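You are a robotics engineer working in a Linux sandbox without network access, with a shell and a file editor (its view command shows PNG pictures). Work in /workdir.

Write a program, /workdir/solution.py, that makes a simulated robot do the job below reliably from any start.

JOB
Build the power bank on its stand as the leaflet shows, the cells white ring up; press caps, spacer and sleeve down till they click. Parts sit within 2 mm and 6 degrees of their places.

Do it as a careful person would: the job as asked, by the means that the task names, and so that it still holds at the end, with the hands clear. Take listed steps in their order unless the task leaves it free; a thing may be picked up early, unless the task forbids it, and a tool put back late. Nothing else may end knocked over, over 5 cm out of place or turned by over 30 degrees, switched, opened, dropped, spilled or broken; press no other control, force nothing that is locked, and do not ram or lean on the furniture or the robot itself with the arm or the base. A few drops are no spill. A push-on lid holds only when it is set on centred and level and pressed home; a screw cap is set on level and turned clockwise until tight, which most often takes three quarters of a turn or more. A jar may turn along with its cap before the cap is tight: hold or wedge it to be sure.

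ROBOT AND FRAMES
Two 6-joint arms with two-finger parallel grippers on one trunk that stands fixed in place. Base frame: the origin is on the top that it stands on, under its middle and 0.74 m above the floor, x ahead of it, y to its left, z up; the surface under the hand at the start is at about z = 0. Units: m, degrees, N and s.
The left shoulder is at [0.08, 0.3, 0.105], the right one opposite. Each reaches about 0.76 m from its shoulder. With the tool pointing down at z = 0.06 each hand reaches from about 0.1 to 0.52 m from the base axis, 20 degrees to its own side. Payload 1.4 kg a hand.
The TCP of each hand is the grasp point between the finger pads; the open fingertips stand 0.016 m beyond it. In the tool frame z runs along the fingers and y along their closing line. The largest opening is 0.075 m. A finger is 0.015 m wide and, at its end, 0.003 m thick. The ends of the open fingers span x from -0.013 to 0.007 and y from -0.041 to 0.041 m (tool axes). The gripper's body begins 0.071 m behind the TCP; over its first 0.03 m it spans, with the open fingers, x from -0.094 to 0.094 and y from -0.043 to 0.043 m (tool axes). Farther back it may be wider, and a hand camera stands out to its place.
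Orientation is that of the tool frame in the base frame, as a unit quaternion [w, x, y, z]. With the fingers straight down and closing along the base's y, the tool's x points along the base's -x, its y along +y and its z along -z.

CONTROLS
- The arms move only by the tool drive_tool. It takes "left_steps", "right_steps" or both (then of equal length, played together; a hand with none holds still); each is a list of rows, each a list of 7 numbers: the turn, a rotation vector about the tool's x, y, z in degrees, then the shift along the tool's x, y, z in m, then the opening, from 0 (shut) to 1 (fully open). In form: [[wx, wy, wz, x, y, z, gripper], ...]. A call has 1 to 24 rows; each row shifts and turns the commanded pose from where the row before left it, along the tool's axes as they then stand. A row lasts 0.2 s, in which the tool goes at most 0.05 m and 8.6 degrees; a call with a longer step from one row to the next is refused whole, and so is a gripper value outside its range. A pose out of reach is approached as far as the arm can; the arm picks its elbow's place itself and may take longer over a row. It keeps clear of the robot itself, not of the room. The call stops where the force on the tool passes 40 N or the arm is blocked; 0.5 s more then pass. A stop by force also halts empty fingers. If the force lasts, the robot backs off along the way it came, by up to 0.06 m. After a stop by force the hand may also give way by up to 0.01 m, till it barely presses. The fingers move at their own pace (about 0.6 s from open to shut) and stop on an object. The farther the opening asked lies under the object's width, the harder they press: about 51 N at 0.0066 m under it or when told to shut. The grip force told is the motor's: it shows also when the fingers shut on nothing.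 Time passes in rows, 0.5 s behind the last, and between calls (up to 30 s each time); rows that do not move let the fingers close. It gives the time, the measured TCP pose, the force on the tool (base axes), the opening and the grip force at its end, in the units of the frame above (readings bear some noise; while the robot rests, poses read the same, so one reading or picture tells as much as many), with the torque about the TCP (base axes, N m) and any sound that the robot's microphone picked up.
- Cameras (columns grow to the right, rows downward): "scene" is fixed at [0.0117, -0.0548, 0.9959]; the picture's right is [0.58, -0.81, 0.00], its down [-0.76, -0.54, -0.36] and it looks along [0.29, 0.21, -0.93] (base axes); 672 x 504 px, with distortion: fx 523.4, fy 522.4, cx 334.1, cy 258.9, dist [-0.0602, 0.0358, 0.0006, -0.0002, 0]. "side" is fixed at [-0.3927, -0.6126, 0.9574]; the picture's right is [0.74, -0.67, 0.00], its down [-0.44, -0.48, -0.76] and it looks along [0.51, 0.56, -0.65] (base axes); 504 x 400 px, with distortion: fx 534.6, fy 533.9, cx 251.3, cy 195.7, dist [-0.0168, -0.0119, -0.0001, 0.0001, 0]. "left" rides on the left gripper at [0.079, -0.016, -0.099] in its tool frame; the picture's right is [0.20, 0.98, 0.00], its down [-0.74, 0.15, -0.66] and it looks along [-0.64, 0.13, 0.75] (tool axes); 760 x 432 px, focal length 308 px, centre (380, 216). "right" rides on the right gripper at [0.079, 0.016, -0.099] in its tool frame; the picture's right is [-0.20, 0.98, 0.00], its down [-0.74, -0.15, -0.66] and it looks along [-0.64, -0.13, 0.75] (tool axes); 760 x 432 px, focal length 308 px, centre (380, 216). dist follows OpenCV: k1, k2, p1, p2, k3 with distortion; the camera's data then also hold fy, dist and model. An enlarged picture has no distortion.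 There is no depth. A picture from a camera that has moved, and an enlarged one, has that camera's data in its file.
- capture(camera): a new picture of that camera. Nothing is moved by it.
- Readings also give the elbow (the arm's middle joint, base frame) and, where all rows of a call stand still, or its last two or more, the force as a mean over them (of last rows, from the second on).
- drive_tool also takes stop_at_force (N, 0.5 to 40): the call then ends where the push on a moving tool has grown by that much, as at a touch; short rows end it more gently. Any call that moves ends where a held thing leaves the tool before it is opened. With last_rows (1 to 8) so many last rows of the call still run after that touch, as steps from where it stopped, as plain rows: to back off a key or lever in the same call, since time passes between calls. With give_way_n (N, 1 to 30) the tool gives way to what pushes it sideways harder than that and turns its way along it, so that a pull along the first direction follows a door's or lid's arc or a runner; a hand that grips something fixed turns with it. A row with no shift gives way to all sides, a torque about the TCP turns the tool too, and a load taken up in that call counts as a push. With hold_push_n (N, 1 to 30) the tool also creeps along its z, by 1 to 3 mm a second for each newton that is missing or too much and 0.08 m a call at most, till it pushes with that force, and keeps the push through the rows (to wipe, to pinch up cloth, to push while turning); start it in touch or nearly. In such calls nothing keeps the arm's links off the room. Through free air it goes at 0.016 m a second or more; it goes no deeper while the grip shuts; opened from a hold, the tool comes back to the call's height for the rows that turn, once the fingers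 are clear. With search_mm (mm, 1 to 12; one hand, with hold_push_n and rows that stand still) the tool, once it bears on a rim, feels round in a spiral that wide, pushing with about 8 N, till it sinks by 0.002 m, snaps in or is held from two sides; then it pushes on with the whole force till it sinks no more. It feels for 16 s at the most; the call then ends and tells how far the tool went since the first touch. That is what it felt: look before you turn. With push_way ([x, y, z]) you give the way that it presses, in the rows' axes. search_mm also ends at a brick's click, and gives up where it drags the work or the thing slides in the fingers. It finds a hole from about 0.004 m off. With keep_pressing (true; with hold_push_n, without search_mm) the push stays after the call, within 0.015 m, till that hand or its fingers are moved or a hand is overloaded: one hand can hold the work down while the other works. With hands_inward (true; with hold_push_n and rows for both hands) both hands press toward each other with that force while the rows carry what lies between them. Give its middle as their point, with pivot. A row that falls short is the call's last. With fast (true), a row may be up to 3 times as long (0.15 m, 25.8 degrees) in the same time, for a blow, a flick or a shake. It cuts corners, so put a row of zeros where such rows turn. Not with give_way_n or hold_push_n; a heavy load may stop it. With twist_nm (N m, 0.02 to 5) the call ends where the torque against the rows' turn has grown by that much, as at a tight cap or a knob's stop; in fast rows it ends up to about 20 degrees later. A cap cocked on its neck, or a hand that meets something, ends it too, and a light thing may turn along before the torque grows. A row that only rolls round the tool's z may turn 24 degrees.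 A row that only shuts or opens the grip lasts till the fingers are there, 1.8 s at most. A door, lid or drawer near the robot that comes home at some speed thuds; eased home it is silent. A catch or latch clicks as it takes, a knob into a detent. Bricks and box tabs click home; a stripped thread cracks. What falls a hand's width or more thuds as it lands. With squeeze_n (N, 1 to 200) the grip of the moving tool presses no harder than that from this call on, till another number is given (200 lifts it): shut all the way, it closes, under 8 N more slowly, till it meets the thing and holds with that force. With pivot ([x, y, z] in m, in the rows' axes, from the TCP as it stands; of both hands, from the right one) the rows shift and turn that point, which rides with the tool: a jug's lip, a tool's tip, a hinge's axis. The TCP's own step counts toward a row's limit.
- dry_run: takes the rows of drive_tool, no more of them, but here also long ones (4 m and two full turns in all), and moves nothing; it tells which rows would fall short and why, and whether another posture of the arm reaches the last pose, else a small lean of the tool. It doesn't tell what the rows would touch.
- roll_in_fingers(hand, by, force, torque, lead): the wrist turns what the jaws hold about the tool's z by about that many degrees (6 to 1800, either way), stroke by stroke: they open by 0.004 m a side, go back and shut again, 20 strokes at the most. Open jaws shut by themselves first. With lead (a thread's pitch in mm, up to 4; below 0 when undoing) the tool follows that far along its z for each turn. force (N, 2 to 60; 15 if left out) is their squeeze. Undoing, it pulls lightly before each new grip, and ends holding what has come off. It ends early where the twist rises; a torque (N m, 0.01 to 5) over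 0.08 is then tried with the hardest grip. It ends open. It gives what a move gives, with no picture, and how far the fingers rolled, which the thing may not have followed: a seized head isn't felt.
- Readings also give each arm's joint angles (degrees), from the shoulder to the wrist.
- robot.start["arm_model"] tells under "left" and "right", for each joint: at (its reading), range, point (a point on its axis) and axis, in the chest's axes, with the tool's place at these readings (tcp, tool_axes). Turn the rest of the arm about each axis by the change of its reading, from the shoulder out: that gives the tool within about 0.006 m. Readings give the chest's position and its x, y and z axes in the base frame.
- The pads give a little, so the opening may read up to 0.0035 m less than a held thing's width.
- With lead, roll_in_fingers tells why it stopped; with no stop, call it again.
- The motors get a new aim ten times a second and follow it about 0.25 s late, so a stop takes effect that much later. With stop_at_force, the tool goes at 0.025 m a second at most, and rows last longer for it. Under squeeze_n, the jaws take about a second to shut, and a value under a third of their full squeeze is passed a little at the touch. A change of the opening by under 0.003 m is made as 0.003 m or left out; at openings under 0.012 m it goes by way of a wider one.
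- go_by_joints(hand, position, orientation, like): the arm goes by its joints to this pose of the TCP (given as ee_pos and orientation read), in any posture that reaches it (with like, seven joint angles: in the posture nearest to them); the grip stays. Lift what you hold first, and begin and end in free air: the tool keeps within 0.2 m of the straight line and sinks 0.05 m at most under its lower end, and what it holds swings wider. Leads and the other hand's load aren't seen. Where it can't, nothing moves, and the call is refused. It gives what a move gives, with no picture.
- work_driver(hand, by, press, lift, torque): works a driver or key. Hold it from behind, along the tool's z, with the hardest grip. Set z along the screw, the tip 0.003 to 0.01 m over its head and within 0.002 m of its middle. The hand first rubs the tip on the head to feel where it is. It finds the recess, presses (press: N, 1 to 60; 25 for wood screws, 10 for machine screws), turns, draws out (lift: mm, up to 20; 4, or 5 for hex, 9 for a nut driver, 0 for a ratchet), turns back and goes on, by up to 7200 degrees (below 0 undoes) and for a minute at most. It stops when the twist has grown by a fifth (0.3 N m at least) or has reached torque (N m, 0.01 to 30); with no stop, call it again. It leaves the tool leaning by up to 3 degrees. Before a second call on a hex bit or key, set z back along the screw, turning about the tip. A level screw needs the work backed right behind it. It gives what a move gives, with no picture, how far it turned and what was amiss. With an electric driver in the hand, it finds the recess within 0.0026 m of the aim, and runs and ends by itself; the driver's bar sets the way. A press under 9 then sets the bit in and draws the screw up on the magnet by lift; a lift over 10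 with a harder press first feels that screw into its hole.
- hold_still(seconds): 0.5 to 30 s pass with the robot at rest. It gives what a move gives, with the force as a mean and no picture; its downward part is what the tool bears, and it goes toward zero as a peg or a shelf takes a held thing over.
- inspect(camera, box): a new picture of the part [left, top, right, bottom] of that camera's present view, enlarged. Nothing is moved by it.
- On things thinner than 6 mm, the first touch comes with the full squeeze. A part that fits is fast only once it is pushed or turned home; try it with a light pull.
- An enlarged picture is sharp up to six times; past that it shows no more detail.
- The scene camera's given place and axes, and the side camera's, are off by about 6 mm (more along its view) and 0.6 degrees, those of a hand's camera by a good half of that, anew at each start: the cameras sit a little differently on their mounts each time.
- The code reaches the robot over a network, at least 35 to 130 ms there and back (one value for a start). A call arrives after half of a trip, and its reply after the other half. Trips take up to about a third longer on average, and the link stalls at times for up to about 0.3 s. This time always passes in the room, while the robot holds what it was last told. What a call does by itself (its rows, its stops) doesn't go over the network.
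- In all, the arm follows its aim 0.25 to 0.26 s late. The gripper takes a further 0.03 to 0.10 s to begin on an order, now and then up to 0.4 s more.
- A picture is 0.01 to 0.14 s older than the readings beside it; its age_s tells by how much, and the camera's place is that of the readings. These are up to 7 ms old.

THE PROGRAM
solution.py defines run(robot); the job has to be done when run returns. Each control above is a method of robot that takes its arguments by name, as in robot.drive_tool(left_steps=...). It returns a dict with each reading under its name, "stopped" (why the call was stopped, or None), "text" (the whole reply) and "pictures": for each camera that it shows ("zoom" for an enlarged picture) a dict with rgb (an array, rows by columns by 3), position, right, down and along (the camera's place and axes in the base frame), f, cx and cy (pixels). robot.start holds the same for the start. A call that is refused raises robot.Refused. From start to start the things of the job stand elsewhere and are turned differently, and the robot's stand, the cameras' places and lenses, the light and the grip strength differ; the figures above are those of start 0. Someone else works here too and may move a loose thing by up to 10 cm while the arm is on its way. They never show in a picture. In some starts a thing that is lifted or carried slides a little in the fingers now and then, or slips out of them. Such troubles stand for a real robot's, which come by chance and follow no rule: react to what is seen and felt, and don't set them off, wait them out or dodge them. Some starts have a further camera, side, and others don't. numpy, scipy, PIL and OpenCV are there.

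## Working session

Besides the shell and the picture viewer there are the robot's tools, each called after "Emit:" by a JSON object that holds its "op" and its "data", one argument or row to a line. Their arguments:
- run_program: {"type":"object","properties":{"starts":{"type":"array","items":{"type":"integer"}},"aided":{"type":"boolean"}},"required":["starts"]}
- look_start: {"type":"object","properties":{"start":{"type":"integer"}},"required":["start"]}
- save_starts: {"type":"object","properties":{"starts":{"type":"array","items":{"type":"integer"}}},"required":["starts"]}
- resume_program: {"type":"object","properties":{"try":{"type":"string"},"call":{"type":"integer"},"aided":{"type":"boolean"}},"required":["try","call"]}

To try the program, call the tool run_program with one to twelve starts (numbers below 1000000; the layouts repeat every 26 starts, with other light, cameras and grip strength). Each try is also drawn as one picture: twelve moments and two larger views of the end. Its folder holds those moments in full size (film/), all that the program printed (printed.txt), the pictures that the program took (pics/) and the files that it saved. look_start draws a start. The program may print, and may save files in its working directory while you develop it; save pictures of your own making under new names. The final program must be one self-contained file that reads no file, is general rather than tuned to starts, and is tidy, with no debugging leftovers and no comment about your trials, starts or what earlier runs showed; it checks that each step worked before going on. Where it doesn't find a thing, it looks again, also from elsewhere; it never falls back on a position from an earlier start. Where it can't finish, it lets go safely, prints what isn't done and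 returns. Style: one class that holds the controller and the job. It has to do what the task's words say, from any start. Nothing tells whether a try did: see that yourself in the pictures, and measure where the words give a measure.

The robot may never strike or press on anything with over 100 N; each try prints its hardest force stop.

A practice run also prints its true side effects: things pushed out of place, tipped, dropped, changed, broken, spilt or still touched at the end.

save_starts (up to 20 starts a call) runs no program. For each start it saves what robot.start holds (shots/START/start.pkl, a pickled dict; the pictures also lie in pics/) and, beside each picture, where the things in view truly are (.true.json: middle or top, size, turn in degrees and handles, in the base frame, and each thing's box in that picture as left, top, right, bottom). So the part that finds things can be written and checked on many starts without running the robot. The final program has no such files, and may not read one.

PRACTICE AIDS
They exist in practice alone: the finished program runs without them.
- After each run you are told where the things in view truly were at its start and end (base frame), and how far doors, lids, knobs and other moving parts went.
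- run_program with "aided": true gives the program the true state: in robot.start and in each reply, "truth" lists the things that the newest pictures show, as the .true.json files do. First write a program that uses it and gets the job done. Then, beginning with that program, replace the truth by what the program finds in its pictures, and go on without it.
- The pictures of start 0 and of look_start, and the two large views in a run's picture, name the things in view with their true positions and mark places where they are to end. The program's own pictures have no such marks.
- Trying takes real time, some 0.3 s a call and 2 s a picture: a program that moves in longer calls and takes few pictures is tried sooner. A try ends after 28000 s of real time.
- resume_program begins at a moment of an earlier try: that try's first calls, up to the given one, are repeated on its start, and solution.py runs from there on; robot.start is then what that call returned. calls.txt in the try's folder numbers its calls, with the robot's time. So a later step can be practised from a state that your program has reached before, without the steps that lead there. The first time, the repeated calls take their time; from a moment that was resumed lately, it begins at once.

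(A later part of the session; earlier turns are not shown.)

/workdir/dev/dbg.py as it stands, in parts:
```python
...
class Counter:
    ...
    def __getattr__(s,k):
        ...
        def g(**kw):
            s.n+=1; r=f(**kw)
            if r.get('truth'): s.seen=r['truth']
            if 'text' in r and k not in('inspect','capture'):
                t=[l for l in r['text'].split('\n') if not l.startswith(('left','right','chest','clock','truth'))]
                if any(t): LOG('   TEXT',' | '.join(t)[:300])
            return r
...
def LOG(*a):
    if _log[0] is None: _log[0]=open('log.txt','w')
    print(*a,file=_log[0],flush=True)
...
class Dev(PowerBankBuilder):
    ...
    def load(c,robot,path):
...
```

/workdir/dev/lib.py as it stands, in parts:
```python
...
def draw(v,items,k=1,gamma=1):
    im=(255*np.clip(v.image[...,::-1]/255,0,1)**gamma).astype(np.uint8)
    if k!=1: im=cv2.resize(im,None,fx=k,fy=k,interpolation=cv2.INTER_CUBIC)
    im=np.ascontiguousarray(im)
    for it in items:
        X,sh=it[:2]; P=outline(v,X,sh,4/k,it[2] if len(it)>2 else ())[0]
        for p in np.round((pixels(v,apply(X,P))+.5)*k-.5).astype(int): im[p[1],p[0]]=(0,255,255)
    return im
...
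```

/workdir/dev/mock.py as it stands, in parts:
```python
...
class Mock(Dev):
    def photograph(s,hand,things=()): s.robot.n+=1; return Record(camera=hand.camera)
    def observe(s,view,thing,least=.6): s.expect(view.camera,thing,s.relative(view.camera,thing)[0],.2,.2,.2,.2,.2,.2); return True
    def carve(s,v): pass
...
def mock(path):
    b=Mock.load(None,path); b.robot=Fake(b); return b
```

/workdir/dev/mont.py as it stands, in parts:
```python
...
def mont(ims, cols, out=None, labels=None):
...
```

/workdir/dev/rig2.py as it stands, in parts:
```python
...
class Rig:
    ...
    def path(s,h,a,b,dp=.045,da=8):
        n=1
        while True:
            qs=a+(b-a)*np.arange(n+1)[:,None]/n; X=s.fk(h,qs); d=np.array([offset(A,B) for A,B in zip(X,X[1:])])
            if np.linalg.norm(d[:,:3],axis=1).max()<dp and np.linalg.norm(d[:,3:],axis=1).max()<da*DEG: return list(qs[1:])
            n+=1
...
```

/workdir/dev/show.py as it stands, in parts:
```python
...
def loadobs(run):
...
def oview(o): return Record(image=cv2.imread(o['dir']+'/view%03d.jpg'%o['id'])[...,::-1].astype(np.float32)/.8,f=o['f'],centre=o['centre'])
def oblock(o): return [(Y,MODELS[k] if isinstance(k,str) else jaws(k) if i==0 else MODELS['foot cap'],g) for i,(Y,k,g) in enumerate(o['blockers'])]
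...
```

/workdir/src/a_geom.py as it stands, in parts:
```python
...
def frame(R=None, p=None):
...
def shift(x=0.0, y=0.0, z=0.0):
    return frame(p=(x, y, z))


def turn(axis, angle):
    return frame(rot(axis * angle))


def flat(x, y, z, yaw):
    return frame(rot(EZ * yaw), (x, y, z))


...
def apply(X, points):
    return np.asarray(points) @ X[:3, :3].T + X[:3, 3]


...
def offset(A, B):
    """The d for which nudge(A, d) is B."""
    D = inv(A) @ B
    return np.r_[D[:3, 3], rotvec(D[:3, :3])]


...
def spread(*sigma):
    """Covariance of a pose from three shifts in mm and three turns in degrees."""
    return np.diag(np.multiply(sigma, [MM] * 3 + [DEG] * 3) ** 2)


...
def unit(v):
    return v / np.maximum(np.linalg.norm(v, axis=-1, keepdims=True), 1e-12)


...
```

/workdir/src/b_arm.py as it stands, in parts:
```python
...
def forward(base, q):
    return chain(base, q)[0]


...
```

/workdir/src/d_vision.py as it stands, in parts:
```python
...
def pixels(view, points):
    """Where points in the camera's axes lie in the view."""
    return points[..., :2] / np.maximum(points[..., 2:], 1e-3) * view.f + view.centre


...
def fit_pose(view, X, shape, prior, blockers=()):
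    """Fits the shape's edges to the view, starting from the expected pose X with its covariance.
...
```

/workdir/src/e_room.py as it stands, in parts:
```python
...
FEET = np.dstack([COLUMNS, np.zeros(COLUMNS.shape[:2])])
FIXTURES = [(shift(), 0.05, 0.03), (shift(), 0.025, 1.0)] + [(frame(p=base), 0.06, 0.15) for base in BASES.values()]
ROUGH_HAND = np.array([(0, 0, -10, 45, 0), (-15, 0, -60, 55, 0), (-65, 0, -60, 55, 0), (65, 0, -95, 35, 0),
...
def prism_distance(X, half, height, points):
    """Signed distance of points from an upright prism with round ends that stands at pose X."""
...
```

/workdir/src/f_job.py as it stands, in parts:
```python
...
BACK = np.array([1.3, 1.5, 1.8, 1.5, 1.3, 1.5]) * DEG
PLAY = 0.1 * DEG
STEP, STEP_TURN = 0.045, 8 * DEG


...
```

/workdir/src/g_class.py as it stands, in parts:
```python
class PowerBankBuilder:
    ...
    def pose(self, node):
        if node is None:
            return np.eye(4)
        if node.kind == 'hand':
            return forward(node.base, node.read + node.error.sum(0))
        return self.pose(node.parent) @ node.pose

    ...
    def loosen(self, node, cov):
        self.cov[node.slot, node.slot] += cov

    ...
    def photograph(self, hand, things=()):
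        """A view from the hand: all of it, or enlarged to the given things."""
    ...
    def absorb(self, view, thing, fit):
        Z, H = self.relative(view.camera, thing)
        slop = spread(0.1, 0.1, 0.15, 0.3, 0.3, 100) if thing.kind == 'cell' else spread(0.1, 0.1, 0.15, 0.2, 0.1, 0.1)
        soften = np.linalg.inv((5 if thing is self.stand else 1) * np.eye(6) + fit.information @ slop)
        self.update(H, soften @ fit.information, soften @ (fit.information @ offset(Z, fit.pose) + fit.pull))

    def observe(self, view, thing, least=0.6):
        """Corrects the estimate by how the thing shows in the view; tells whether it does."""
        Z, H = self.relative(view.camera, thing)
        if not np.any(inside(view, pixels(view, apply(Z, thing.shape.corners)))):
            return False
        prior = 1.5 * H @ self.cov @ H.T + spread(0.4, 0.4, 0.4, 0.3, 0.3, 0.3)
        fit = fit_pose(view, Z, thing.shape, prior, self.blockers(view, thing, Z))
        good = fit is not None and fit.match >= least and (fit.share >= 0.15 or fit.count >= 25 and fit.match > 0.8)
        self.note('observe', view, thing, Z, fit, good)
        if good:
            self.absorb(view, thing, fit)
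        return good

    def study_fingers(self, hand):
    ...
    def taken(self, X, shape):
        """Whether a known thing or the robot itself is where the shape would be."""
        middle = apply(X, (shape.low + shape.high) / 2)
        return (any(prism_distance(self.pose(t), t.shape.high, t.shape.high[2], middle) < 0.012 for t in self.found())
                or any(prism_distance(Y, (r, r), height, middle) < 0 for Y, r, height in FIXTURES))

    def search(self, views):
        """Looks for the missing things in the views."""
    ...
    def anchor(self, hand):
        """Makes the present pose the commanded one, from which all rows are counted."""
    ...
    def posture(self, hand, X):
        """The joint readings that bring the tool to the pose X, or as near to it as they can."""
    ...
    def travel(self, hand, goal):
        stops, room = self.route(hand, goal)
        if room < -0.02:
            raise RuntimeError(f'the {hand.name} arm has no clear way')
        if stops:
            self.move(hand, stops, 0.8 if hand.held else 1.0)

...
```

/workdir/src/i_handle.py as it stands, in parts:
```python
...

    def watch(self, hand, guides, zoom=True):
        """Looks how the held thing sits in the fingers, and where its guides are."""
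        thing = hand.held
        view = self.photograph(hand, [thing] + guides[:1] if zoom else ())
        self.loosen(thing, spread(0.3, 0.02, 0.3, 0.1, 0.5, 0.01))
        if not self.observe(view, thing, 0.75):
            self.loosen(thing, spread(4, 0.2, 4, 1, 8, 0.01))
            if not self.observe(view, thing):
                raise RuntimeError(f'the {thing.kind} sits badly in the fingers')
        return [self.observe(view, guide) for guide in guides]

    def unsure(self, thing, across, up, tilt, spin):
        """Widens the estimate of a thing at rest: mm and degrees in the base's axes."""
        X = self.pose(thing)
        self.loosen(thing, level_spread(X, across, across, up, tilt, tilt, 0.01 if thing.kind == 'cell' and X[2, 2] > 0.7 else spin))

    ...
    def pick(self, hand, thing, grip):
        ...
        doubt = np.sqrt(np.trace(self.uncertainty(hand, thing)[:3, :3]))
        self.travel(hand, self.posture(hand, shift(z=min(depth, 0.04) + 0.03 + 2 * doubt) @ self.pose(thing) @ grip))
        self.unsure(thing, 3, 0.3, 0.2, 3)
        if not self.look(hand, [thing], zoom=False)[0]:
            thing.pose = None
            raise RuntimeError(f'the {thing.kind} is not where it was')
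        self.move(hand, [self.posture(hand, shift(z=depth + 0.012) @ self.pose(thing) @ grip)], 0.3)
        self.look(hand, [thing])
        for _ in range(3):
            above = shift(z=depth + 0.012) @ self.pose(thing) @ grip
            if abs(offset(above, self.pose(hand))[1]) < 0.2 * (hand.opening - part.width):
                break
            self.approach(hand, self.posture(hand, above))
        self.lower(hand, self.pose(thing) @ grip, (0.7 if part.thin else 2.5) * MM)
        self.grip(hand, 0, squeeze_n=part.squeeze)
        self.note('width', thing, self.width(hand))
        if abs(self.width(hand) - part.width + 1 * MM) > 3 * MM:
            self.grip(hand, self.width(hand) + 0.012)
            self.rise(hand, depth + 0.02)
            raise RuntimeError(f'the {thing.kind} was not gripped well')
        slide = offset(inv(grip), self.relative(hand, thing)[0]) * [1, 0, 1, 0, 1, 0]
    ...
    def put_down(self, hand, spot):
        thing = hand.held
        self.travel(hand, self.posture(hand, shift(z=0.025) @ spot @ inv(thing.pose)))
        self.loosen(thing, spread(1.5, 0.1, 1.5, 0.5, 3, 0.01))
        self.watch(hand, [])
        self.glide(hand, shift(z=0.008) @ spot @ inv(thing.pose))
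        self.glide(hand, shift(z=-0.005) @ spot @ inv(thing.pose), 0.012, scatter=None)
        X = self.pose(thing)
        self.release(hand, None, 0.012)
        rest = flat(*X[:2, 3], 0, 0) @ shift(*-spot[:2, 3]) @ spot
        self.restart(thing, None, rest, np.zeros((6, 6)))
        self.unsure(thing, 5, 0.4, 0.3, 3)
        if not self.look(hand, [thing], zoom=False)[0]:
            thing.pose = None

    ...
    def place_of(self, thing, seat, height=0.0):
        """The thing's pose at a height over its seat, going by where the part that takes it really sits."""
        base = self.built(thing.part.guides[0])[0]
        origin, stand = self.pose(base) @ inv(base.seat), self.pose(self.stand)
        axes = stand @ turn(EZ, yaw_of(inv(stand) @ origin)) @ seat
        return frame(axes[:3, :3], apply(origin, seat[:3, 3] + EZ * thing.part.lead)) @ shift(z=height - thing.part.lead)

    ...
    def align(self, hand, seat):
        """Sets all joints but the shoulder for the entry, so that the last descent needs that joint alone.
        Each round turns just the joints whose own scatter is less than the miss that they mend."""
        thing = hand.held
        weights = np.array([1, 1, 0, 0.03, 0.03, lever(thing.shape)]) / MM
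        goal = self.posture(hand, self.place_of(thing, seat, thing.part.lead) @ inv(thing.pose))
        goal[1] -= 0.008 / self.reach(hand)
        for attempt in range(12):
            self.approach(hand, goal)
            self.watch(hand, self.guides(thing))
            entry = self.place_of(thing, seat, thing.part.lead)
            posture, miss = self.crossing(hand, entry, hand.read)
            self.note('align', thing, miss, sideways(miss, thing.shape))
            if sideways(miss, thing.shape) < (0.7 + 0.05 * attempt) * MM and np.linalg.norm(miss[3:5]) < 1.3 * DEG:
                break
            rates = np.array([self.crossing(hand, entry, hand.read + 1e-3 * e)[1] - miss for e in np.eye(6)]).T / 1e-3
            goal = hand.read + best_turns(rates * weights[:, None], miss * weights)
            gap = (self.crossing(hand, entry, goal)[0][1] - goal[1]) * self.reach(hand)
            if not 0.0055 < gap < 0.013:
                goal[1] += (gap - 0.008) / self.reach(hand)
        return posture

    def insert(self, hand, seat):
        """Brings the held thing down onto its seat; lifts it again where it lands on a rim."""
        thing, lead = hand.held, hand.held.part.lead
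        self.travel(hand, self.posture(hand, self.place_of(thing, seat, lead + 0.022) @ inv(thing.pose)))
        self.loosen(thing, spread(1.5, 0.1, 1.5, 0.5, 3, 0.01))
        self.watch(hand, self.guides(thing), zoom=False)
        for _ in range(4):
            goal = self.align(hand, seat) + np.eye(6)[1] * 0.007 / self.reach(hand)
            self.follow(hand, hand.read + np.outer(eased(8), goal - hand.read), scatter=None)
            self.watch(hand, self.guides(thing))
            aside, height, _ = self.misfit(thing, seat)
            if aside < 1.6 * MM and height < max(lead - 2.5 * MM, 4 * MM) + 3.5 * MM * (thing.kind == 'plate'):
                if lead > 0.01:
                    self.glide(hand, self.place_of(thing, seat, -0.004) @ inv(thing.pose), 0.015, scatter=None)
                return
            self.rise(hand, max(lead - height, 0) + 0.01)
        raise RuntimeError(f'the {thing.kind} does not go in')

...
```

View /workdir/v/a.png

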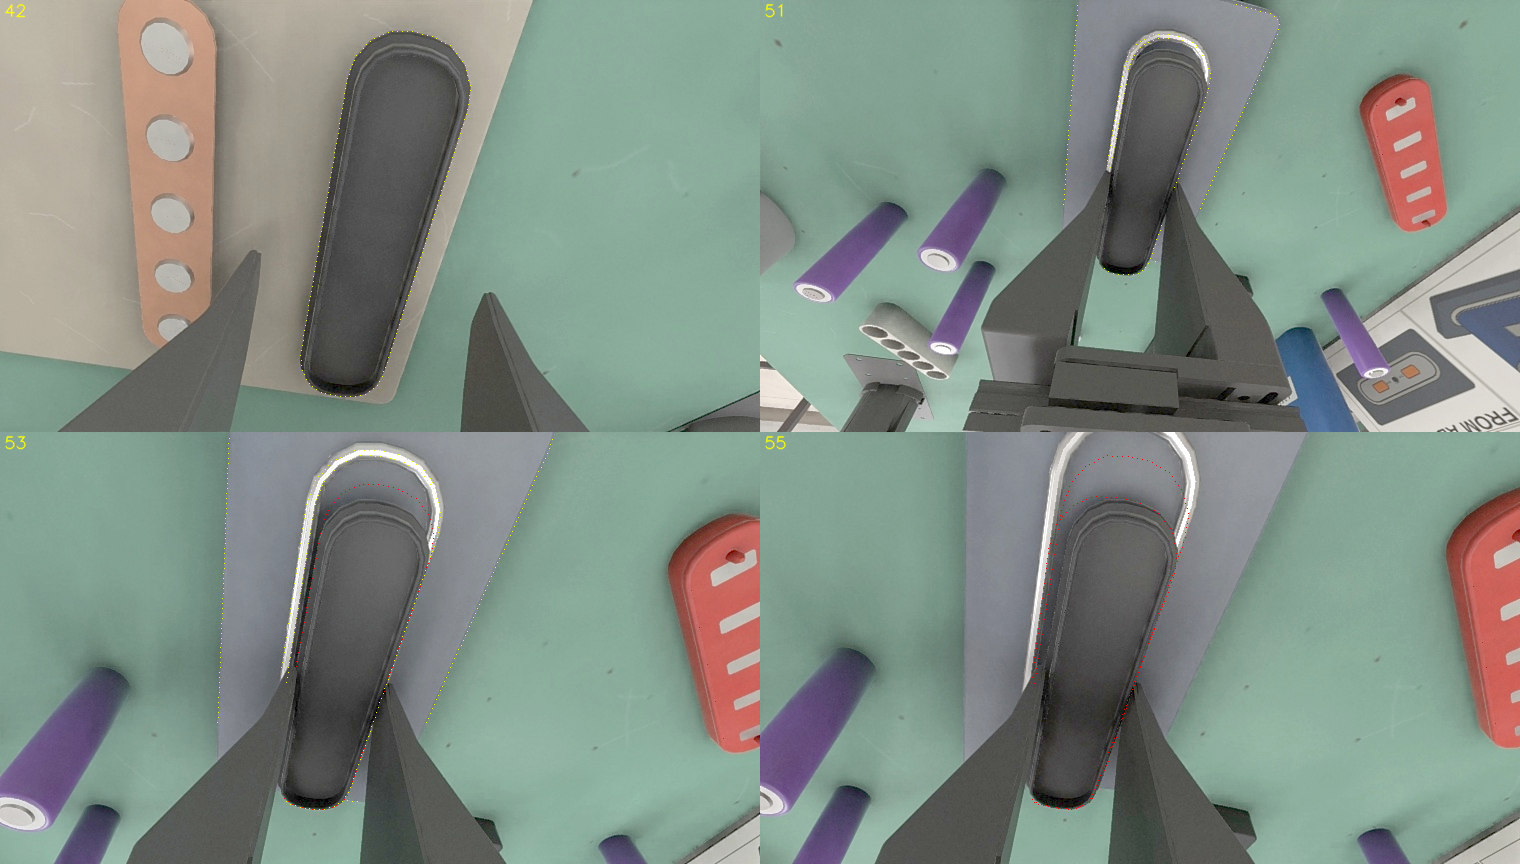

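```bash
cd /workdir && export OMP_NUM_THREADS=1 && grep -n "out of reach" -r runs/029_start21/calls.txt | head -3 | cut -c1-300; sed -n 60,61p runs/029_start21/calls.txt | cut -c1-300; cat > /tmp/t.py <<'E'
import sys; sys.path.insert(0,'/workdir/dev')
from show import *
for run in ('029_start10','029_start3','029_start7','029_start21'):
    O=[o for o in loadobs(run) if o['kind']=='foot cap' and o['held']]; Z0=O[0]['Z']; seen=set()
    O=[o for o in O if not(o['id'] in seen or seen.add(o['id']))][:9]
    for cap in (255,90,70,55):
        R=[];M=[]
        for o in O:
            v=oview(o); v.image=np.minimum(v.image,cap)
            f=fit_pose(v,Z0,MODELS['foot cap'],spread(2.2,.6,2.2,1.4,4,.7),oblock(o)); R.append(offset(Z0,f.pose)/U); M.append(f.match)
        print(run,cap,f2(np.median(R,0),1),'sd',f2(np.std(R,0)),f2(M))
m=[pickle.load(f) for f in [open('runs/029_start21/moves.pkl','rb')] for _ in range(18)]
for x in m[-4:]: print(x['n'],x['aims'].min(0)/DEG,x['aims'].max(0)/DEG)
E
python3 /tmp/t.py
```

```text
60 79.2 s drive_tool
61 80.2 s drive_tool
029_start10 255 [-2.1 -0.3 0.1 0.2 1.2 -0.1] sd [1.81 0.52 2.47 0.31 1.21 0.35] [0.79 0.74 0.60 0.70 0.76 0.80 0.70 0.61 0.70]
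029_start10 90 [-2.1 -0.2 0.1 0.1 1.3 -0.2] sd [1.75 0.53 2.42 0.34 1.40 0.38] [0.85 0.71 0.60 0.71 0.76 0.77 0.66 0.63 0.69]
029_start10 70 [-0.6 -0.2 -0.4 0.0 1.1 -0.2] sd [1.73 0.56 2.07 0.27 1.14 0.78] [0.92 0.55 0.74 0.71 0.75 0.89 0.70 0.68 0.79]
029_start10 55 [-0.3 -0.2 -1.2 -0.0 1.6 -0.1] sd [1.50 0.45 1.65 0.25 1.58 0.71] [0.92 0.66 0.53 0.67 0.73 0.87 0.64 0.70 0.80]
029_start3 255 [-1.1 -0.5 1.8 0.3 0.3 0.5] sd [1.99 1.41 2.81 0.51 1.23 1.16] [0.63 0.51 0.66 0.67 0.90 0.62 0.66 0.42 0.60]
029_start3 90 [-0.6 -0.3 1.7 0.1 0.9 0.2] sd [1.82 1.16 1.95 0.47 1.24 1.16] [0.85 0.69 0.70 0.70 0.46 0.61 0.67 0.42 0.63]
029_start3 70 [0.0 -0.2 0.7 0.1 1.0 0.3] sd [1.83 1.13 1.99 0.39 0.92 1.17] [0.85 0.69 0.70 0.74 0.46 0.61 0.52 0.70 0.61]
029_start3 55 [1.2 -0.1 0.8 0.1 1.2 0.3] sd [1.55 1.10 2.27 0.34 0.96 0.89] [0.81 0.93 0.68 0.70 0.41 0.57 0.52 0.69 0.75]
029_start7 255 [-2.0 -0.3 1.3 0.4 1.2 0.1] sd [1.49 0.80 2.08 0.55 1.15 0.73] [0.89 0.76 0.86 0.86 0.89 0.85 0.61 0.66 0.99]
029_start7 90 [-1.9 -0.1 0.7 0.4 1.0 0.0] sd [1.33 0.78 1.86 0.56 1.07 0.71] [0.93 0.81 0.87 0.86 0.92 0.85 0.60 0.66 0.99]
029_start7 70 [-1.9 -0.1 0.5 0.2 0.5 -0.1] sd [0.84 0.56 1.28 0.37 1.16 0.54] [0.95 0.69 0.66 0.86 0.90 0.83 0.60 0.65 0.99]
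029_start7 55 [-1.9 -0.1 0.3 -0.1 0.9 0.0] sd [1.95 0.55 1.76 0.37 1.26 0.49] [0.93 0.67 0.65 0.60 0.87 0.82 0.68 0.65 0.96]
029_start21 255 [-0.5 -0.3 1.8 -0.0 2.4 0.4] sd [2.68 0.80 3.99 0.45 1.78 0.48] [0.88 0.71 0.73 0.77 0.77 0.57 0.79 0.78 0.79]
029_start21 90 [-0.2 -0.1 1.1 -0.0 2.4 0.4] sd [2.63 0.76 3.81 0.46 1.75 0.46] [0.92 0.72 0.74 0.75 0.78 0.56 0.79 0.78 0.79]
029_start21 70 [-0.4 -0.0 0.8 -0.0 2.4 0.4] sd [2.56 0.75 3.76 0.40 1.53 0.43] [0.91 0.72 0.74 0.83 0.70 0.55 0.77 0.75 0.76]
029_start21 55 [-0.4 0.0 0.6 -0.0 2.6 0.4] sd [1.50 0.57 3.22 0.32 1.24 0.39] [0.92 0.87 0.88 0.81 0.70 0.59 0.75 0.74 0.75]
49 [ -6.535 -14.892  40.451  52.356  -3.54   -0.953] [ -4.36  -11.461  45.187  60.241  -1.335   1.947]
51 [ -4.69  -12.244  44.355  52.234  -3.466   1.333] [ -4.69  -12.244  44.355  54.765  -1.159   1.333]
53 [ -4.69  -11.296  44.355  54.205  -1.774   1.333] [-4.69  -5.931 44.355 54.205 -1.774  1.333]
55 [-4.99  -9.533 40.733 56.209 -1.774  1.233] [-4.99  -8.812 42.196 58.393 -1.774  1.233]
```

```bash
cd /workdir && export OMP_NUM_THREADS=1 && cat > /tmp/t.py <<'E'
import sys; sys.path.insert(0,'/workdir/dev')
from show import *
ims=[]
for run,ks in (('029_start10',(1,2)),('029_start3',(1,)),('029_start21',(1,))):
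    O=[o for o in loadobs(run) if o['kind']=='foot cap' and o['held']]; Z0=O[0]['Z']; seen=set()
    O=[o for o in O if not(o['id'] in seen or seen.add(o['id']))]
    for k in ks:
        o=O[k]; v=oview(o); raw=v.image; v.image=np.minimum(raw,60)
        f=fit_pose(v,Z0,MODELS['foot cap'],spread(2.2,.6,2.2,1.4,4,.7),oblock(o)); v.image=raw*2.2
        im=draw(v,[(f.pose,MODELS['foot cap'],oblock(o))],2,.8); c=pixels(v,apply(Z0,[0,0,0.]))*2
        ims.append(im[40:830,int(c[0])-170:int(c[0])+200]); print(raw[150,int(c[0]/2)-70:int(c[0]/2)+90:4,1].astype(int))
mont(ims,4,'/workdir/v/a.png')
E
python3 /tmp/t.py
```

```text
[ 77  75  73  72  71  68  63 248 196  32  30  36  33  36  35  35  36  36  40  41  46  46  43  45  46  47  50  50  48  51  48  50  51  50  46  42  43  38  35  72]
[ 76  76  72  70  68  65 282 187  30  31  27  27  30  45  37  33  32  33  35  41  40  38  45  43  42  45  46  45  47  46  46  46  46  45  42  36  32  36  32  70]
[ 81  77  73  72  72 145 137  37  45  42  42  52  26  17  26  32  35  38  38  41  42  42  42  41  42  43  43  43  42  43  43  42  41  37  37  35  17  52  16  92]
[ 78  76  75  72  68  67  65  65  96 166  33  26  36  36  46  21  21  26  32  33  35  35  35  33  35  35  35  35  35  35  35  35  35  32  30  27  22  46  21 107]
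```

View /workdir/v/a.png

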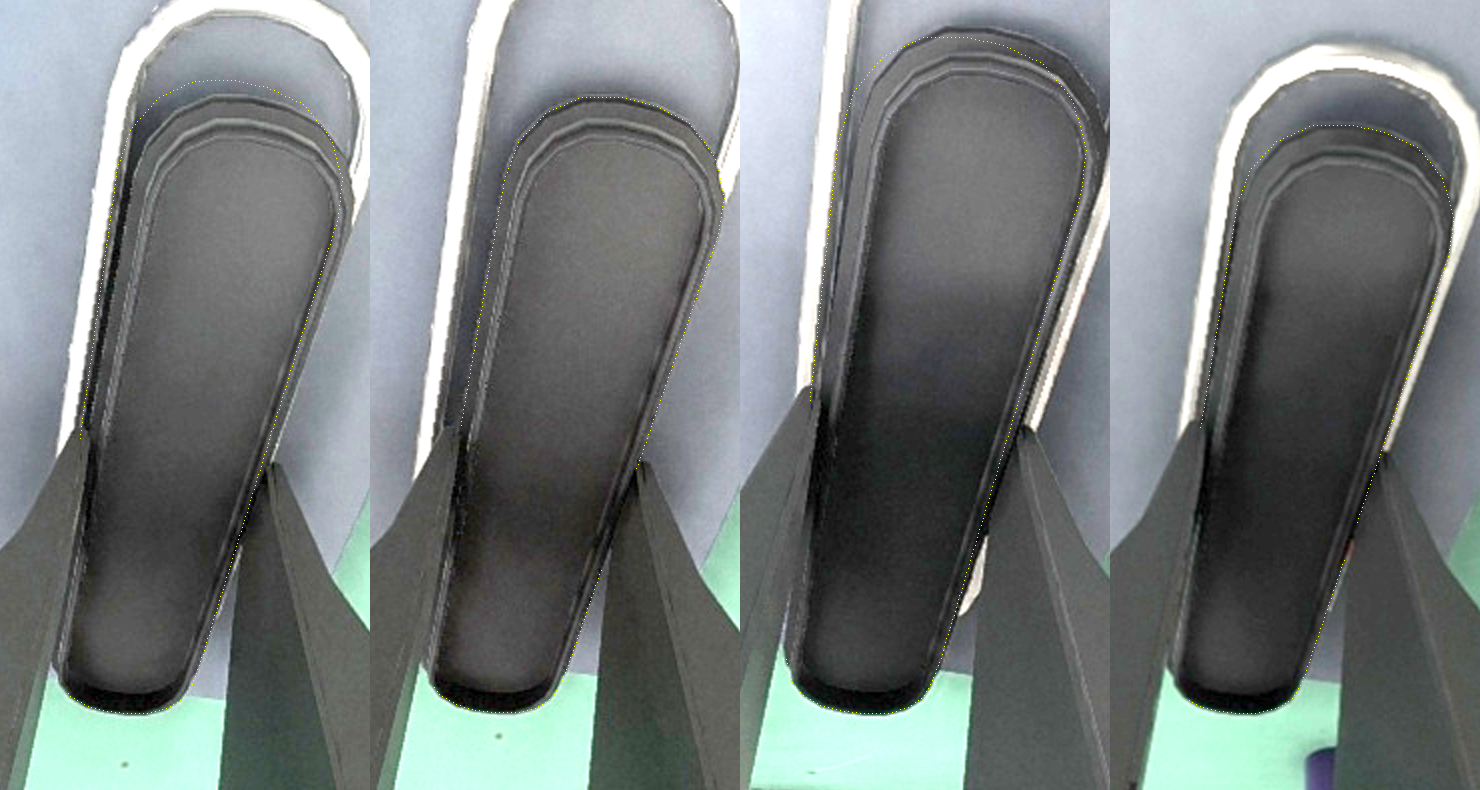

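```bash
cd /workdir && cp solution.py /tmp/sol_full.py && cat > solution.py <<'E'
import sys; sys.path.insert(0,'/workdir/dev')
from steps import *
import re
def run(robot):
    b=Dev(robot); h=b.hands[0]; b.anchor(h); X0=forward(h.base,h.aim); shown=0
    for w in (.075,.02):
      for bear in (0,-70) if w>.05 else (0,):
        for lean in (0,20) if bear==0 else (0,):
          for z in (.02,.06,.12,.17):
            out=[]
            for yaw in (0,45,90,110,-45,-90,-110):
                rs=np.arange(.22,.105,-.005)
                P=[X0]+[flat(*h.base,bear*DEG)@shift(r,0,z)@turn(EY,-lean*DEG)@turn(EZ,yaw*DEG)@DOWN for r in rs]
                rows=[[*(d[3:]/DEG),*d[:3],w/.075] for d in (offset(A,B) for A,B in zip(P,P[1:]))]
                t=robot.dry_run(left_steps=[[float(x) for x in r] for r in rows])['text']
                if shown<2: LOG(t[:500]); shown+=1
                m=re.search(r'rows? (\d+)',t); out.append('%3.0f%s'%(rs[int(m.group(1))-1]*1e3,'b' if 'body' in t else 'j') if m else ' ok ')
            LOG(w,bear,lean,z,*out)
E
```

```text
(no output)
```

Emit:
{"op": "resume_program", "data": {
  "try": "029_start21",
  "call": 0
}}

```text
refused: call: 1 to 73 in that try
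```

```bash
cd /workdir && cat runs/030_start21/log.txt | cut -c1-520
```

```text
cat: runs/030_start21/log.txt: No such file or directory
```

Emit:
{"op": "resume_program", "data": {
  "try": "029_start21",
  "call": 1
}}

```text
start 21: the program crashed; ended at 1 s after 0 calls; force stops 0; side effects: none; picture: runs/030_start21/film.png
truly, at the start (base frame, m): steel assembly stand middle [0.232, 0.281, 0.009], turned 172.0 degrees; copper contact plate middle [0.298, 0.466, 0.015], turned -100.0 degrees; purple round cell middle [0.054, 0.069, 0.033], turned 85.0 degrees; purple round cell middle [0.1, -0.079, 0.033], turned 6.0 degrees; purple round cell middle [0.367, 0.304, 0.033], turned 6.0 degrees; purple round cell middle [0.489, 0.0, 0.033], turned -167.0 degrees; purple round cell middle [0.422, 0.188, 0.033], turned -131.0 degrees; red cell bridge middle [0.427, 0.295, 0.008], turned 70.0 degrees; green charger board middle [0.408, 0.448, 0.018], turned -100.0 degrees; black foot cap middle [0.243, 0.476, 0.018], turned -100.0 degrees; white cell spacer middle [0.157, 0.092, 0.011], turned -6.0 degrees; blue metal sleeve middle [0.424, 0.026, 0.043], turned -83.0 degrees; grey top cap middle [0.44, 0.168, 0.004], turned 47.0 degrees; orange dust cap middle [0.18, 0.135, 0.005], turned 46.0 degrees; orange dust cap middle [0.241, -0.032, 0.005], turned -23.0 degrees; teal phone back middle [0.324, -0.29, 0.031], turned -90.0 degrees
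truly, at the end (base frame, m): steel assembly stand middle [0.232, 0.281, 0.009], turned 172.0 degrees; copper contact plate middle [0.298, 0.466, 0.015], turned -100.0 degrees; purple round cell middle [0.054, 0.069, 0.033], turned 85.0 degrees; purple round cell middle [0.1, -0.079, 0.033], turned 6.0 degrees; purple round cell middle [0.367, 0.304, 0.033], turned 6.0 degrees; purple round cell middle [0.489, 0.0, 0.033], turned -167.0 degrees; purple round cell middle [0.422, 0.188, 0.033], turned -131.0 degrees; red cell bridge middle [0.427, 0.295, 0.008], turned 70.0 degrees; green charger board middle [0.408, 0.448, 0.018], turned -100.0 degrees; black foot cap middle [0.243, 0.476, 0.018], turned -100.0 degrees; white cell spacer middle [0.157, 0.092, 0.011], turned -6.0 degrees; blue metal sleeve middle [0.424, 0.026, 0.043], turned -83.0 degrees; grey top cap middle [0.44, 0.168, 0.004], turned 47.0 degrees; orange dust cap middle [0.18, 0.135, 0.005], turned 46.0 degrees; orange dust cap middle [0.241, -0.032, 0.005], turned -23.0 degrees; teal phone back middle [0.324, -0.29, 0.031], turned -90.0 degrees
Traceback (most recent call last):
  File "solution.py", line 5, in run
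    b=Dev(robot); h=b.hands[0]; b.anchor(h); X0=forward(h.base,h.aim); shown=0
  File "/workdir/dev/dbg.py", line 24, in __init__
    super().__init__(Counter(robot)); s.obs=[]
    ~~~~~~~~~~~~~~~~^^^^^^^^^^^^^^^^
  File "ALL", line 720, in __init__
    self.hands = [self.new_hand(name) for name in BASES]
                  ~~~~~~~~~~~~~^^^^^^
  File "ALL", line 743, in new_hand
    hand.camera = self.new_camera(name, hand, spread(4, 4, 4, 0.4, 0.4, 0.4))
                  ~~~~~~~~~~~~~~~^^^^^^^^^^^^^^^^^^^^^^^^^^^^^^^^^^^^^^^^^^^^
  File "ALL", line 747, in new_camera
    picture = self.robot.start['pictures'][name]
              ~~~~~~~~~~~~~~~~~~~~~~~~~~~~^^^^^^
KeyError: 'left'
```

```bash
cd /workdir && cat runs/030_start21/log.txt | cut -c1-520
```

```text
cat: runs/030_start21/log.txt: No such file or directory
```

```bash
cd /workdir && sed -i "s#b=Dev(robot); h=b.hands\[0\];#b=Dev.load(None,'/workdir/runs/029_start21/state_survey.pkl'); b.robot=Counter(robot); b.take_reading(robot.start); h=b.hands[0];#" solution.py
```

```text
(no output)
```

Emit:
{"op": "resume_program", "data": {
  "try": "029_start21",
  "call": 1
}}

```text
start 21: the program ran to its end; ended at 7 s after 141 calls; force stops 0; side effects: none; picture: runs/031_start21/film.png
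truly, at the start (base frame, m): steel assembly stand middle [0.232, 0.281, 0.009], turned 172.0 degrees; copper contact plate middle [0.298, 0.466, 0.015], turned -100.0 degrees; purple round cell middle [0.054, 0.069, 0.033], turned 85.0 degrees; purple round cell middle [0.1, -0.079, 0.033], turned 6.0 degrees; purple round cell middle [0.367, 0.304, 0.033], turned 6.0 degrees; purple round cell middle [0.489, 0.0, 0.033], turned -167.0 degrees; purple round cell middle [0.422, 0.188, 0.033], turned -131.0 degrees; red cell bridge middle [0.427, 0.295, 0.008], turned 70.0 degrees; green charger board middle [0.408, 0.448, 0.018], turned -100.0 degrees; black foot cap middle [0.243, 0.476, 0.018], turned -100.0 degrees; white cell spacer middle [0.157, 0.092, 0.011], turned -6.0 degrees; blue metal sleeve middle [0.424, 0.026, 0.043], turned -83.0 degrees; grey top cap middle [0.44, 0.168, 0.004], turned 47.0 degrees; orange dust cap middle [0.18, 0.135, 0.005], turned 46.0 degrees; orange dust cap middle [0.241, -0.032, 0.005], turned -23.0 degrees; teal phone back middle [0.324, -0.29, 0.031], turned -90.0 degrees
truly, at the end (base frame, m): steel assembly stand middle [0.232, 0.281, 0.009], turned 172.0 degrees; copper contact plate middle [0.298, 0.466, 0.015], turned -100.0 degrees; purple round cell middle [0.054, 0.069, 0.033], turned 85.0 degrees; purple round cell middle [0.1, -0.079, 0.033], turned 6.0 degrees; purple round cell middle [0.367, 0.304, 0.033], turned 6.0 degrees; purple round cell middle [0.489, 0.0, 0.033], turned -167.0 degrees; purple round cell middle [0.422, 0.188, 0.033], turned -131.0 degrees; red cell bridge middle [0.427, 0.295, 0.008], turned 70.0 degrees; green charger board middle [0.408, 0.448, 0.018], turned -100.0 degrees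; black foot cap middle [0.243, 0.476, 0.018], turned -100.0 degrees; white cell spacer middle [0.157, 0.092, 0.011], turned -6.0 degrees; blue metal sleeve middle [0.424, 0.026, 0.043], turned -83.0 degrees; grey top cap middle [0.44, 0.168, 0.004], turned 47.0 degrees; orange dust cap middle [0.18, 0.135, 0.005], turned 46.0 degrees; orange dust cap middle [0.241, -0.032, 0.005], turned -23.0 degrees; teal phone back middle [0.324, -0.29, 0.031], turned -90.0 degrees
```

```bash
cd /workdir && cat runs/031_start21/log.txt | cut -c1-420
```

```text
left hand would fall short: row 13, 14, 15, 16, 17, 18, 19, 20, 21, 22, 23 (row 13: the arm would meet the robot's body; short by 0.004 m and 0.0 degrees; no clear posture reaches the last pose from here; it does with the tool turned by [0.0, 30.0, 0.0] degrees about the base axes)
every row is in reach
0.075 0 0 0.02 160b  ok  125b 135b 120b 120b 135b
0.075 0 0 0.06 140b  ok  125b 130b  ok  120b 135b
0.075 0 0 0.12  ok   ok   ok   ok   ok   ok   ok 
0.075 0 0 0.17 145j 155j 180j 195j 155j 180j 195j
0.075 0 20 0.02 195b 110b 130b 145b 160b 125b 145b
0.075 0 20 0.06 190b 120b 145b 155b 145b 145b 155b
0.075 0 20 0.12 115b  ok  110b 125b  ok  110b 125b
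0.075 0 20 0.17  ok   ok   ok  115j  ok   ok  115j
0.075 -70 0 0.02 160b  ok  155b 155b 145b 160b 220j
0.075 -70 0 0.06 140b  ok  145b 145b 140b 145b 220j
0.075 -70 0 0.12  ok   ok   ok   ok   ok   ok  220j
0.075 -70 0 0.17 145j 150j 180j 195j 155j 185j 220j
0.02 0 0 0.02 160b  ok  125b 135b 120b 120b 135b
0.02 0 0 0.06 140b  ok  125b 130b  ok  120b 135b
0.02 0 0 0.12  ok   ok   ok   ok   ok   ok   ok 
0.02 0 0 0.17 145j 155j 180j 195j 155j 180j 195j
0.02 0 20 0.02 195b 110b 130b 145b 160b 125b 145b
0.02 0 20 0.06 190b 120b 145b 155b 145b 145b 155b
0.02 0 20 0.12 115b  ok  110b 125b  ok  110b 125b
0.02 0 20 0.17  ok   ok   ok  115j  ok   ok  115j
```

```bash
cd /workdir && cp /tmp/sol_full.py solution.py && python3 - <<'E'
s=open('src/e_room.py').read()
s=s.replace("(frame(p=base), 0.06, 0.15)","(frame(p=base), 0.08, 0.145)")
open('src/e_room.py','w').write(s)
s=open('src/g_class.py').read()
s=s.replace('''    def observe(self, view, thing, least=0.6):
        """Corrects the estimate by how the thing shows in the view; tells whether it does."""''','''    def observe(self, view, thing, least=0.6, moved=np.zeros((6, 6))):
        """Corrects the estimate by how the thing, which may have moved, shows in the view; tells whether it does."""''')
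s=s.replace("prior = 1.5 * H @ self.cov @ H.T + spread(0.4, 0.4, 0.4, 0.3, 0.3, 0.3)","prior = 1.5 * (H @ self.cov @ H.T + moved) + spread(0.4, 0.4, 0.4, 0.3, 0.3, 0.3)")
s=s.replace('''        if good:
            self.absorb(view, thing, fit)
        return good''','''        if good:
            self.loosen(thing, moved)
            self.absorb(view, thing, fit)
        return good''')
s=s.replace("prism_distance(Y, (r, r), height, middle) < 0 for","prism_distance(Y, (r, r), height, middle) < -0.01 for")
open('src/g_class.py','w').write(s)
s=open('src/i_handle.py').read()
a=s.index("    def watch("); b=s.index("    def unsure")
s=s[:a]+'''    def regard(self, hand, guides=()):
        """Looks how the held thing sits in the fingers, from higher up if its outline is unclear."""
        for _ in range(3):
            view = self.photograph(hand)
            if any(self.observe(view, hand.held, 0.8, SLIP * size ** 2) for size in (0.4, 1.5)):
                return [self.observe(view, guide) for guide in guides]
            self.travel(hand, self.posture(hand, frame(p=0.025 * (EZ + unit(hand.base - self.pose(hand)[:3, 3]))) @ self.pose(hand)))
        raise RuntimeError(f'the {hand.held.kind} sits badly in the fingers')

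    def watch(self, hand):
        """Looks at the held thing close to its place, where the dark foot cap is lost in its own shadow."""
        thing, guides = hand.held, self.guides(hand.held)
        view = self.photograph(hand, [thing] + guides[:1])
        if thing.kind != 'foot cap' and not self.observe(view, thing, 0.75, SLIP * 0.05 ** 2):
            self.observe(view, thing, 0.85, SLIP)
        return [self.observe(view, guide) for guide in guides]

'''+s[b:]
s=s.replace('''        self.loosen(thing, spread(1.5, 0.1, 1.5, 0.5, 3, 0.01))
        self.watch(hand, [])
''','''        self.regard(hand)
''')
s=s.replace("self.watch(hand, self.guides(thing))","self.watch(hand)")
s=s.replace('''        self.travel(hand, self.posture(hand, self.place_of(thing, seat, lead + 0.022) @ inv(thing.pose)))
        self.loosen(thing, spread(1.5, 0.1, 1.5, 0.5, 3, 0.01))
        self.watch(hand, self.guides(thing), zoom=False)
        for _ in range(4):
''','''        for _ in range(3):
            above = lead + (0.04 if thing.kind == 'foot cap' else 0.022)
            self.travel(hand, self.posture(hand, self.place_of(thing, seat, above) @ inv(thing.pose)))
            self.regard(hand, self.guides(thing))
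''')
open('src/i_handle.py','w').write(s)
s=open('src/f_job.py').read()
s=s.replace("PLAY = 0.1 * DEG\n","PLAY = 0.1 * DEG\nSLIP = spread(4, 0.1, 4, 0.6, 7, 0.1)\n")
open('src/f_job.py','w').write(s)
s=open('dev/dbg.py').read()
s=s.replace("if not l.startswith(('left','right','chest','clock','truth'))]","if not l.startswith(('left_','right_','chest','clock','truth'))]")
open('dev/dbg.py','w').write(s)
s=open('dev/mock.py').read()
s=s.replace("least=.6)","least=.6,moved=None)")
open('dev/mock.py','w').write(s)
E
```

```text
(no output)
```

Emit:
{"op": "run_program", "data": {
  "starts": [3,7,10,21],
  "aided": true
}}

```text
start 3: the program ran to its end; ended at 564 s after 387 calls; force stops 0; side effects: bank contacts is still touched; picture: runs/032_start3/film.png
truly, at the start (base frame, m): steel assembly stand middle [0.344, 0.017, 0.009], turned 171.0 degrees; copper contact plate middle [0.31, 0.269, 0.015], turned -64.0 degrees; purple round cell middle [0.209, -0.342, 0.033], turned 149.0 degrees; purple round cell middle [0.22, -0.251, 0.033], turned -8.0 degrees; purple round cell middle [0.238, -0.086, 0.033], turned 64.0 degrees; purple round cell middle [0.517, -0.208, 0.033], turned 88.0 degrees; purple round cell middle [0.46, -0.06, 0.033], turned 162.0 degrees; red cell bridge middle [0.254, 0.128, 0.008], turned 10.0 degrees; green charger board middle [0.41, 0.319, 0.018], turned -64.0 degrees; black foot cap middle [0.259, 0.244, 0.018], turned -64.0 degrees; white cell spacer middle [0.114, 0.006, 0.011], turned 109.0 degrees; blue metal sleeve middle [0.421, -0.2, 0.043], turned -84.0 degrees; grey top cap middle [0.128, -0.16, 0.004], turned -98.0 degrees; orange dust cap middle [0.408, -0.288, 0.005], turned 164.0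 degrees; orange dust cap middle [0.235, 0.036, 0.005], turned -135.0 degrees; long parts board middle [0.335, 0.282, 0.007], turned -64.0 degrees
truly, at the end (base frame, m): steel assembly stand middle [0.344, 0.017, 0.009], turned 171.0 degrees; copper contact plate middle [0.344, 0.017, 0.034], turned -9.0 degrees; purple round cell middle [0.209, -0.342, 0.033], turned 149.0 degrees; purple round cell middle [0.22, -0.251, 0.033], turned -8.0 degrees; purple round cell middle [0.238, -0.086, 0.033], turned 64.0 degrees; purple round cell middle [0.517, -0.208, 0.033], turned 88.0 degrees; purple round cell middle [0.46, -0.06, 0.033], turned 162.0 degrees; red cell bridge middle [0.254, 0.128, 0.008], turned 10.0 degrees; green charger board middle [0.41, 0.319, 0.018], turned -64.0 degrees; black foot cap middle [0.344, 0.017, 0.019], turned -10.0 degrees; white cell spacer middle [0.114, 0.006, 0.011], turned 109.0 degrees; blue metal sleeve middle [0.421, -0.2, 0.043], turned -84.0 degrees; grey top cap middle [0.128, -0.16, 0.004], turned -98.0 degrees; orange dust cap middle [0.408, -0.288, 0.005], turned 164.0 degrees; orange dust cap middle [0.235, 0.036, 0.005], turned -135.0 degrees; black cell holder middle [0.354, -0.145, 0.008], turned -90.0 degrees
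plate: the plate does not go in
plate: the plate does not go in
plate: the plate does not go in
plate: the plate does not go in
plate: the plate does not go in
plate: the plate does not go in
plate: the plate does not go in
plate: the plate does not go in
the plate could not be fitted

start 7: the program ran to its end; ended at 446 s after 321 calls; force stops 0; side effects: bank contacts is still touched; picture: runs/032_start7/film.png
truly, at the start (base frame, m): steel assembly stand middle [0.318, 0.161, 0.009], turned -81.0 degrees; copper contact plate middle [0.313, 0.38, 0.015], turned -100.0 degrees; purple round cell middle [0.403, 0.179, 0.033], turned 179.0 degrees; purple round cell middle [0.423, -0.139, 0.033], turned -53.0 degrees; purple round cell middle [0.296, 0.011, 0.033], turned -2.0 degrees; purple round cell middle [0.207, 0.113, 0.033], turned -73.0 degrees; purple round cell middle [0.188, 0.162, 0.033], turned 14.0 degrees; red cell bridge middle [0.368, 0.37, 0.013], turned -100.0 degrees; green charger board middle [0.423, 0.36, 0.018], turned -100.0 degrees; black foot cap middle [0.258, 0.389, 0.018], turned -100.0 degrees; white cell spacer middle [0.195, -0.037, 0.011], turned -93.0 degrees; blue metal sleeve middle [0.456, 0.192, 0.043], turned -101.0 degrees; grey top cap middle [0.149, -0.167, 0.004], turned -111.0 degrees; orange dust cap middle [0.25, -0.141, 0.005], turned -69.0 degrees; orange dust cap middle [0.099, 0.118, 0.005], turned -65.0 degrees; long parts board middle [0.341, 0.375, 0.007], turned -100.0 degrees
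truly, at the end (base frame, m): steel assembly stand middle [0.318, 0.161, 0.009], turned -81.0 degrees; copper contact plate middle [0.32, 0.16, 0.038], turned 99.0 degrees; purple round cell middle [0.403, 0.179, 0.033], turned 179.0 degrees; purple round cell middle [0.423, -0.139, 0.033], turned -53.0 degrees; purple round cell middle [0.296, 0.011, 0.033], turned -2.0 degrees; purple round cell middle [0.207, 0.113, 0.033], turned -73.0 degrees; purple round cell middle [0.188, 0.162, 0.033], turned 14.0 degrees; red cell bridge middle [0.368, 0.37, 0.013], turned -100.0 degrees; green charger board middle [0.423, 0.36, 0.018], turned -100.0 degrees; black foot cap middle [0.318, 0.161, 0.019], turned 99.0 degrees; white cell spacer middle [0.195, -0.037, 0.011], turned -93.0 degrees; blue metal sleeve middle [0.456, 0.192, 0.043], turned -101.0 degrees; grey top cap middle [0.149, -0.167, 0.004], turned -111.0 degrees; orange dust cap middle [0.25, -0.141, 0.005], turned -69.0 degrees; orange dust cap middle [0.099, 0.118, 0.005], turned -65.0 degrees; black cell holder middle [0.354, -0.045, 0.008], turned -90.0 degrees
plate: the plate does not go in
plate: the plate does not go in
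plate: the plate does not go in
plate: the plate does not go in
plate: the plate does not go in
plate: the plate does not go in
plate: the plate does not go in
plate: the plate does not go in
the plate could not be fitted

start 10: the program ran to its end; ended at 502 s after 343 calls; force stops 0; side effects: bank contacts is still touched; picture: runs/032_start10/film.png
truly, at the start (base frame, m): steel assembly stand middle [0.262, 0.122, 0.009], turned -85.0 degrees; copper contact plate middle [0.302, 0.368, 0.015], turned -53.0 degrees; purple round cell middle [0.118, 0.03, 0.033], turned -153.0 degrees; purple round cell middle [0.18, 0.074, 0.033], turned -110.0 degrees; purple round cell middle [0.182, 0.208, 0.033], turned 80.0 degrees; purple round cell middle [0.174, -0.012, 0.033], turned -126.0 degrees; purple round cell middle [0.453, 0.039, 0.033], turned -120.0 degrees; red cell bridge middle [0.405, 0.158, 0.008], turned 144.0 degrees; green charger board middle [0.392, 0.434, 0.018], turned -53.0 degrees; black foot cap middle [0.257, 0.334, 0.018], turned -53.0 degrees; white cell spacer middle [0.113, -0.132, 0.011], turned 118.0 degrees; blue metal sleeve middle [0.464, -0.068, 0.043], turned -90.0 degrees; grey top cap middle [0.224, -0.12, 0.004], turned 56.0 degrees; orange dust cap middle [0.231, -0.035, 0.005], turned -17.0 degrees; orange dust cap middle [0.411, -0.184, 0.005], turned -3.0 degrees; teal phone back middle [0.324, -0.39, 0.031], turned -90.0 degrees
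truly, at the end (base frame, m): steel assembly stand middle [0.262, 0.122, 0.009], turned -85.0 degrees; copper contact plate middle [0.262, 0.121, 0.039], turned 95.0 degrees; purple round cell middle [0.118, 0.03, 0.033], turned -153.0 degrees; purple round cell middle [0.18, 0.074, 0.033], turned -110.0 degrees; purple round cell middle [0.182, 0.208, 0.033], turned 80.0 degrees; purple round cell middle [0.174, -0.012, 0.033], turned -126.0 degrees; purple round cell middle [0.453, 0.039, 0.033], turned -120.0 degrees; red cell bridge middle [0.405, 0.158, 0.008], turned 144.0 degrees; green charger board middle [0.392, 0.434, 0.018], turned -53.0 degrees; black foot cap middle [0.262, 0.122, 0.019], turned 94.0 degrees; white cell spacer middle [0.113, -0.132, 0.011], turned 118.0 degrees; blue metal sleeve middle [0.464, -0.068, 0.043], turned -90.0 degrees; grey top cap middle [0.224, -0.12, 0.004], turned 56.0 degrees; orange dust cap middle [0.231, -0.035, 0.005], turned -17.0 degrees; orange dust cap middle [0.411, -0.184, 0.005], turned -3.0 degrees; black cell holder middle [0.354, -0.045, 0.008], turned -90.0 degrees
plate: the plate does not go in
plate: the plate does not go in
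plate: the plate does not go in
plate: the plate does not go in
plate: the plate does not go in
plate: the plate does not go in
plate: the plate does not go in
plate: the plate does not go in
the plate could not be fitted

start 21: the program ran to its end; ended at 443 s after 331 calls; force stops 0; side effects: bank foot is still touched; picture: runs/032_start21/film.png
truly, at the start (base frame, m): steel assembly stand middle [0.232, 0.281, 0.009], turned 172.0 degrees; copper contact plate middle [0.298, 0.466, 0.015], turned -100.0 degrees; purple round cell middle [0.054, 0.069, 0.033], turned 85.0 degrees; purple round cell middle [0.1, -0.079, 0.033], turned 6.0 degrees; purple round cell middle [0.367, 0.304, 0.033], turned 6.0 degrees; purple round cell middle [0.489, 0.0, 0.033], turned -167.0 degrees; purple round cell middle [0.422, 0.188, 0.033], turned -131.0 degrees; red cell bridge middle [0.427, 0.295, 0.008], turned 70.0 degrees; green charger board middle [0.408, 0.448, 0.018], turned -100.0 degrees; black foot cap middle [0.243, 0.476, 0.018], turned -100.0 degrees; white cell spacer middle [0.157, 0.092, 0.011], turned -6.0 degrees; blue metal sleeve middle [0.424, 0.026, 0.043], turned -83.0 degrees; grey top cap middle [0.44, 0.168, 0.004], turned 47.0 degrees; orange dust cap middle [0.18, 0.135, 0.005], turned 46.0 degrees; orange dust cap middle [0.241, -0.032, 0.005], turned -23.0 degrees; teal phone back middle [0.324, -0.29, 0.031], turned -90.0 degrees
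truly, at the end (base frame, m): steel assembly stand middle [0.232, 0.281, 0.009], turned 172.0 degrees; copper contact plate middle [0.298, 0.466, 0.015], turned -100.0 degrees; purple round cell middle [0.054, 0.069, 0.033], turned 85.0 degrees; purple round cell middle [0.1, -0.079, 0.033], turned 6.0 degrees; purple round cell middle [0.367, 0.304, 0.033], turned 6.0 degrees; purple round cell middle [0.489, 0.0, 0.033], turned -167.0 degrees; purple round cell middle [0.422, 0.188, 0.033], turned -131.0 degrees; red cell bridge middle [0.427, 0.295, 0.008], turned 70.0 degrees; green charger board middle [0.408, 0.448, 0.018], turned -100.0 degrees; black foot cap middle [0.236, 0.282, 0.034], turned 172.0 degrees; white cell spacer middle [0.157, 0.092, 0.011], turned -6.0 degrees; blue metal sleeve middle [0.424, 0.026, 0.043], turned -83.0 degrees; grey top cap middle [0.44, 0.168, 0.004], turned 47.0 degrees; orange dust cap middle [0.18, 0.135, 0.005], turned 46.0 degrees; orange dust cap middle [0.241, -0.032, 0.005], turned -23.0 degrees; long parts board middle [0.326, 0.462, 0.007], turned -100.0 degrees
foot cap: the foot cap does not go in
foot cap: the foot cap does not go in
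foot cap: the foot cap does not go in
foot cap: the foot cap does not go in
foot cap: the foot cap does not go in
foot cap: the foot cap does not go in
foot cap: the foot cap does not go in
foot cap: the foot cap does not go in
the foot cap could not be fitted
```

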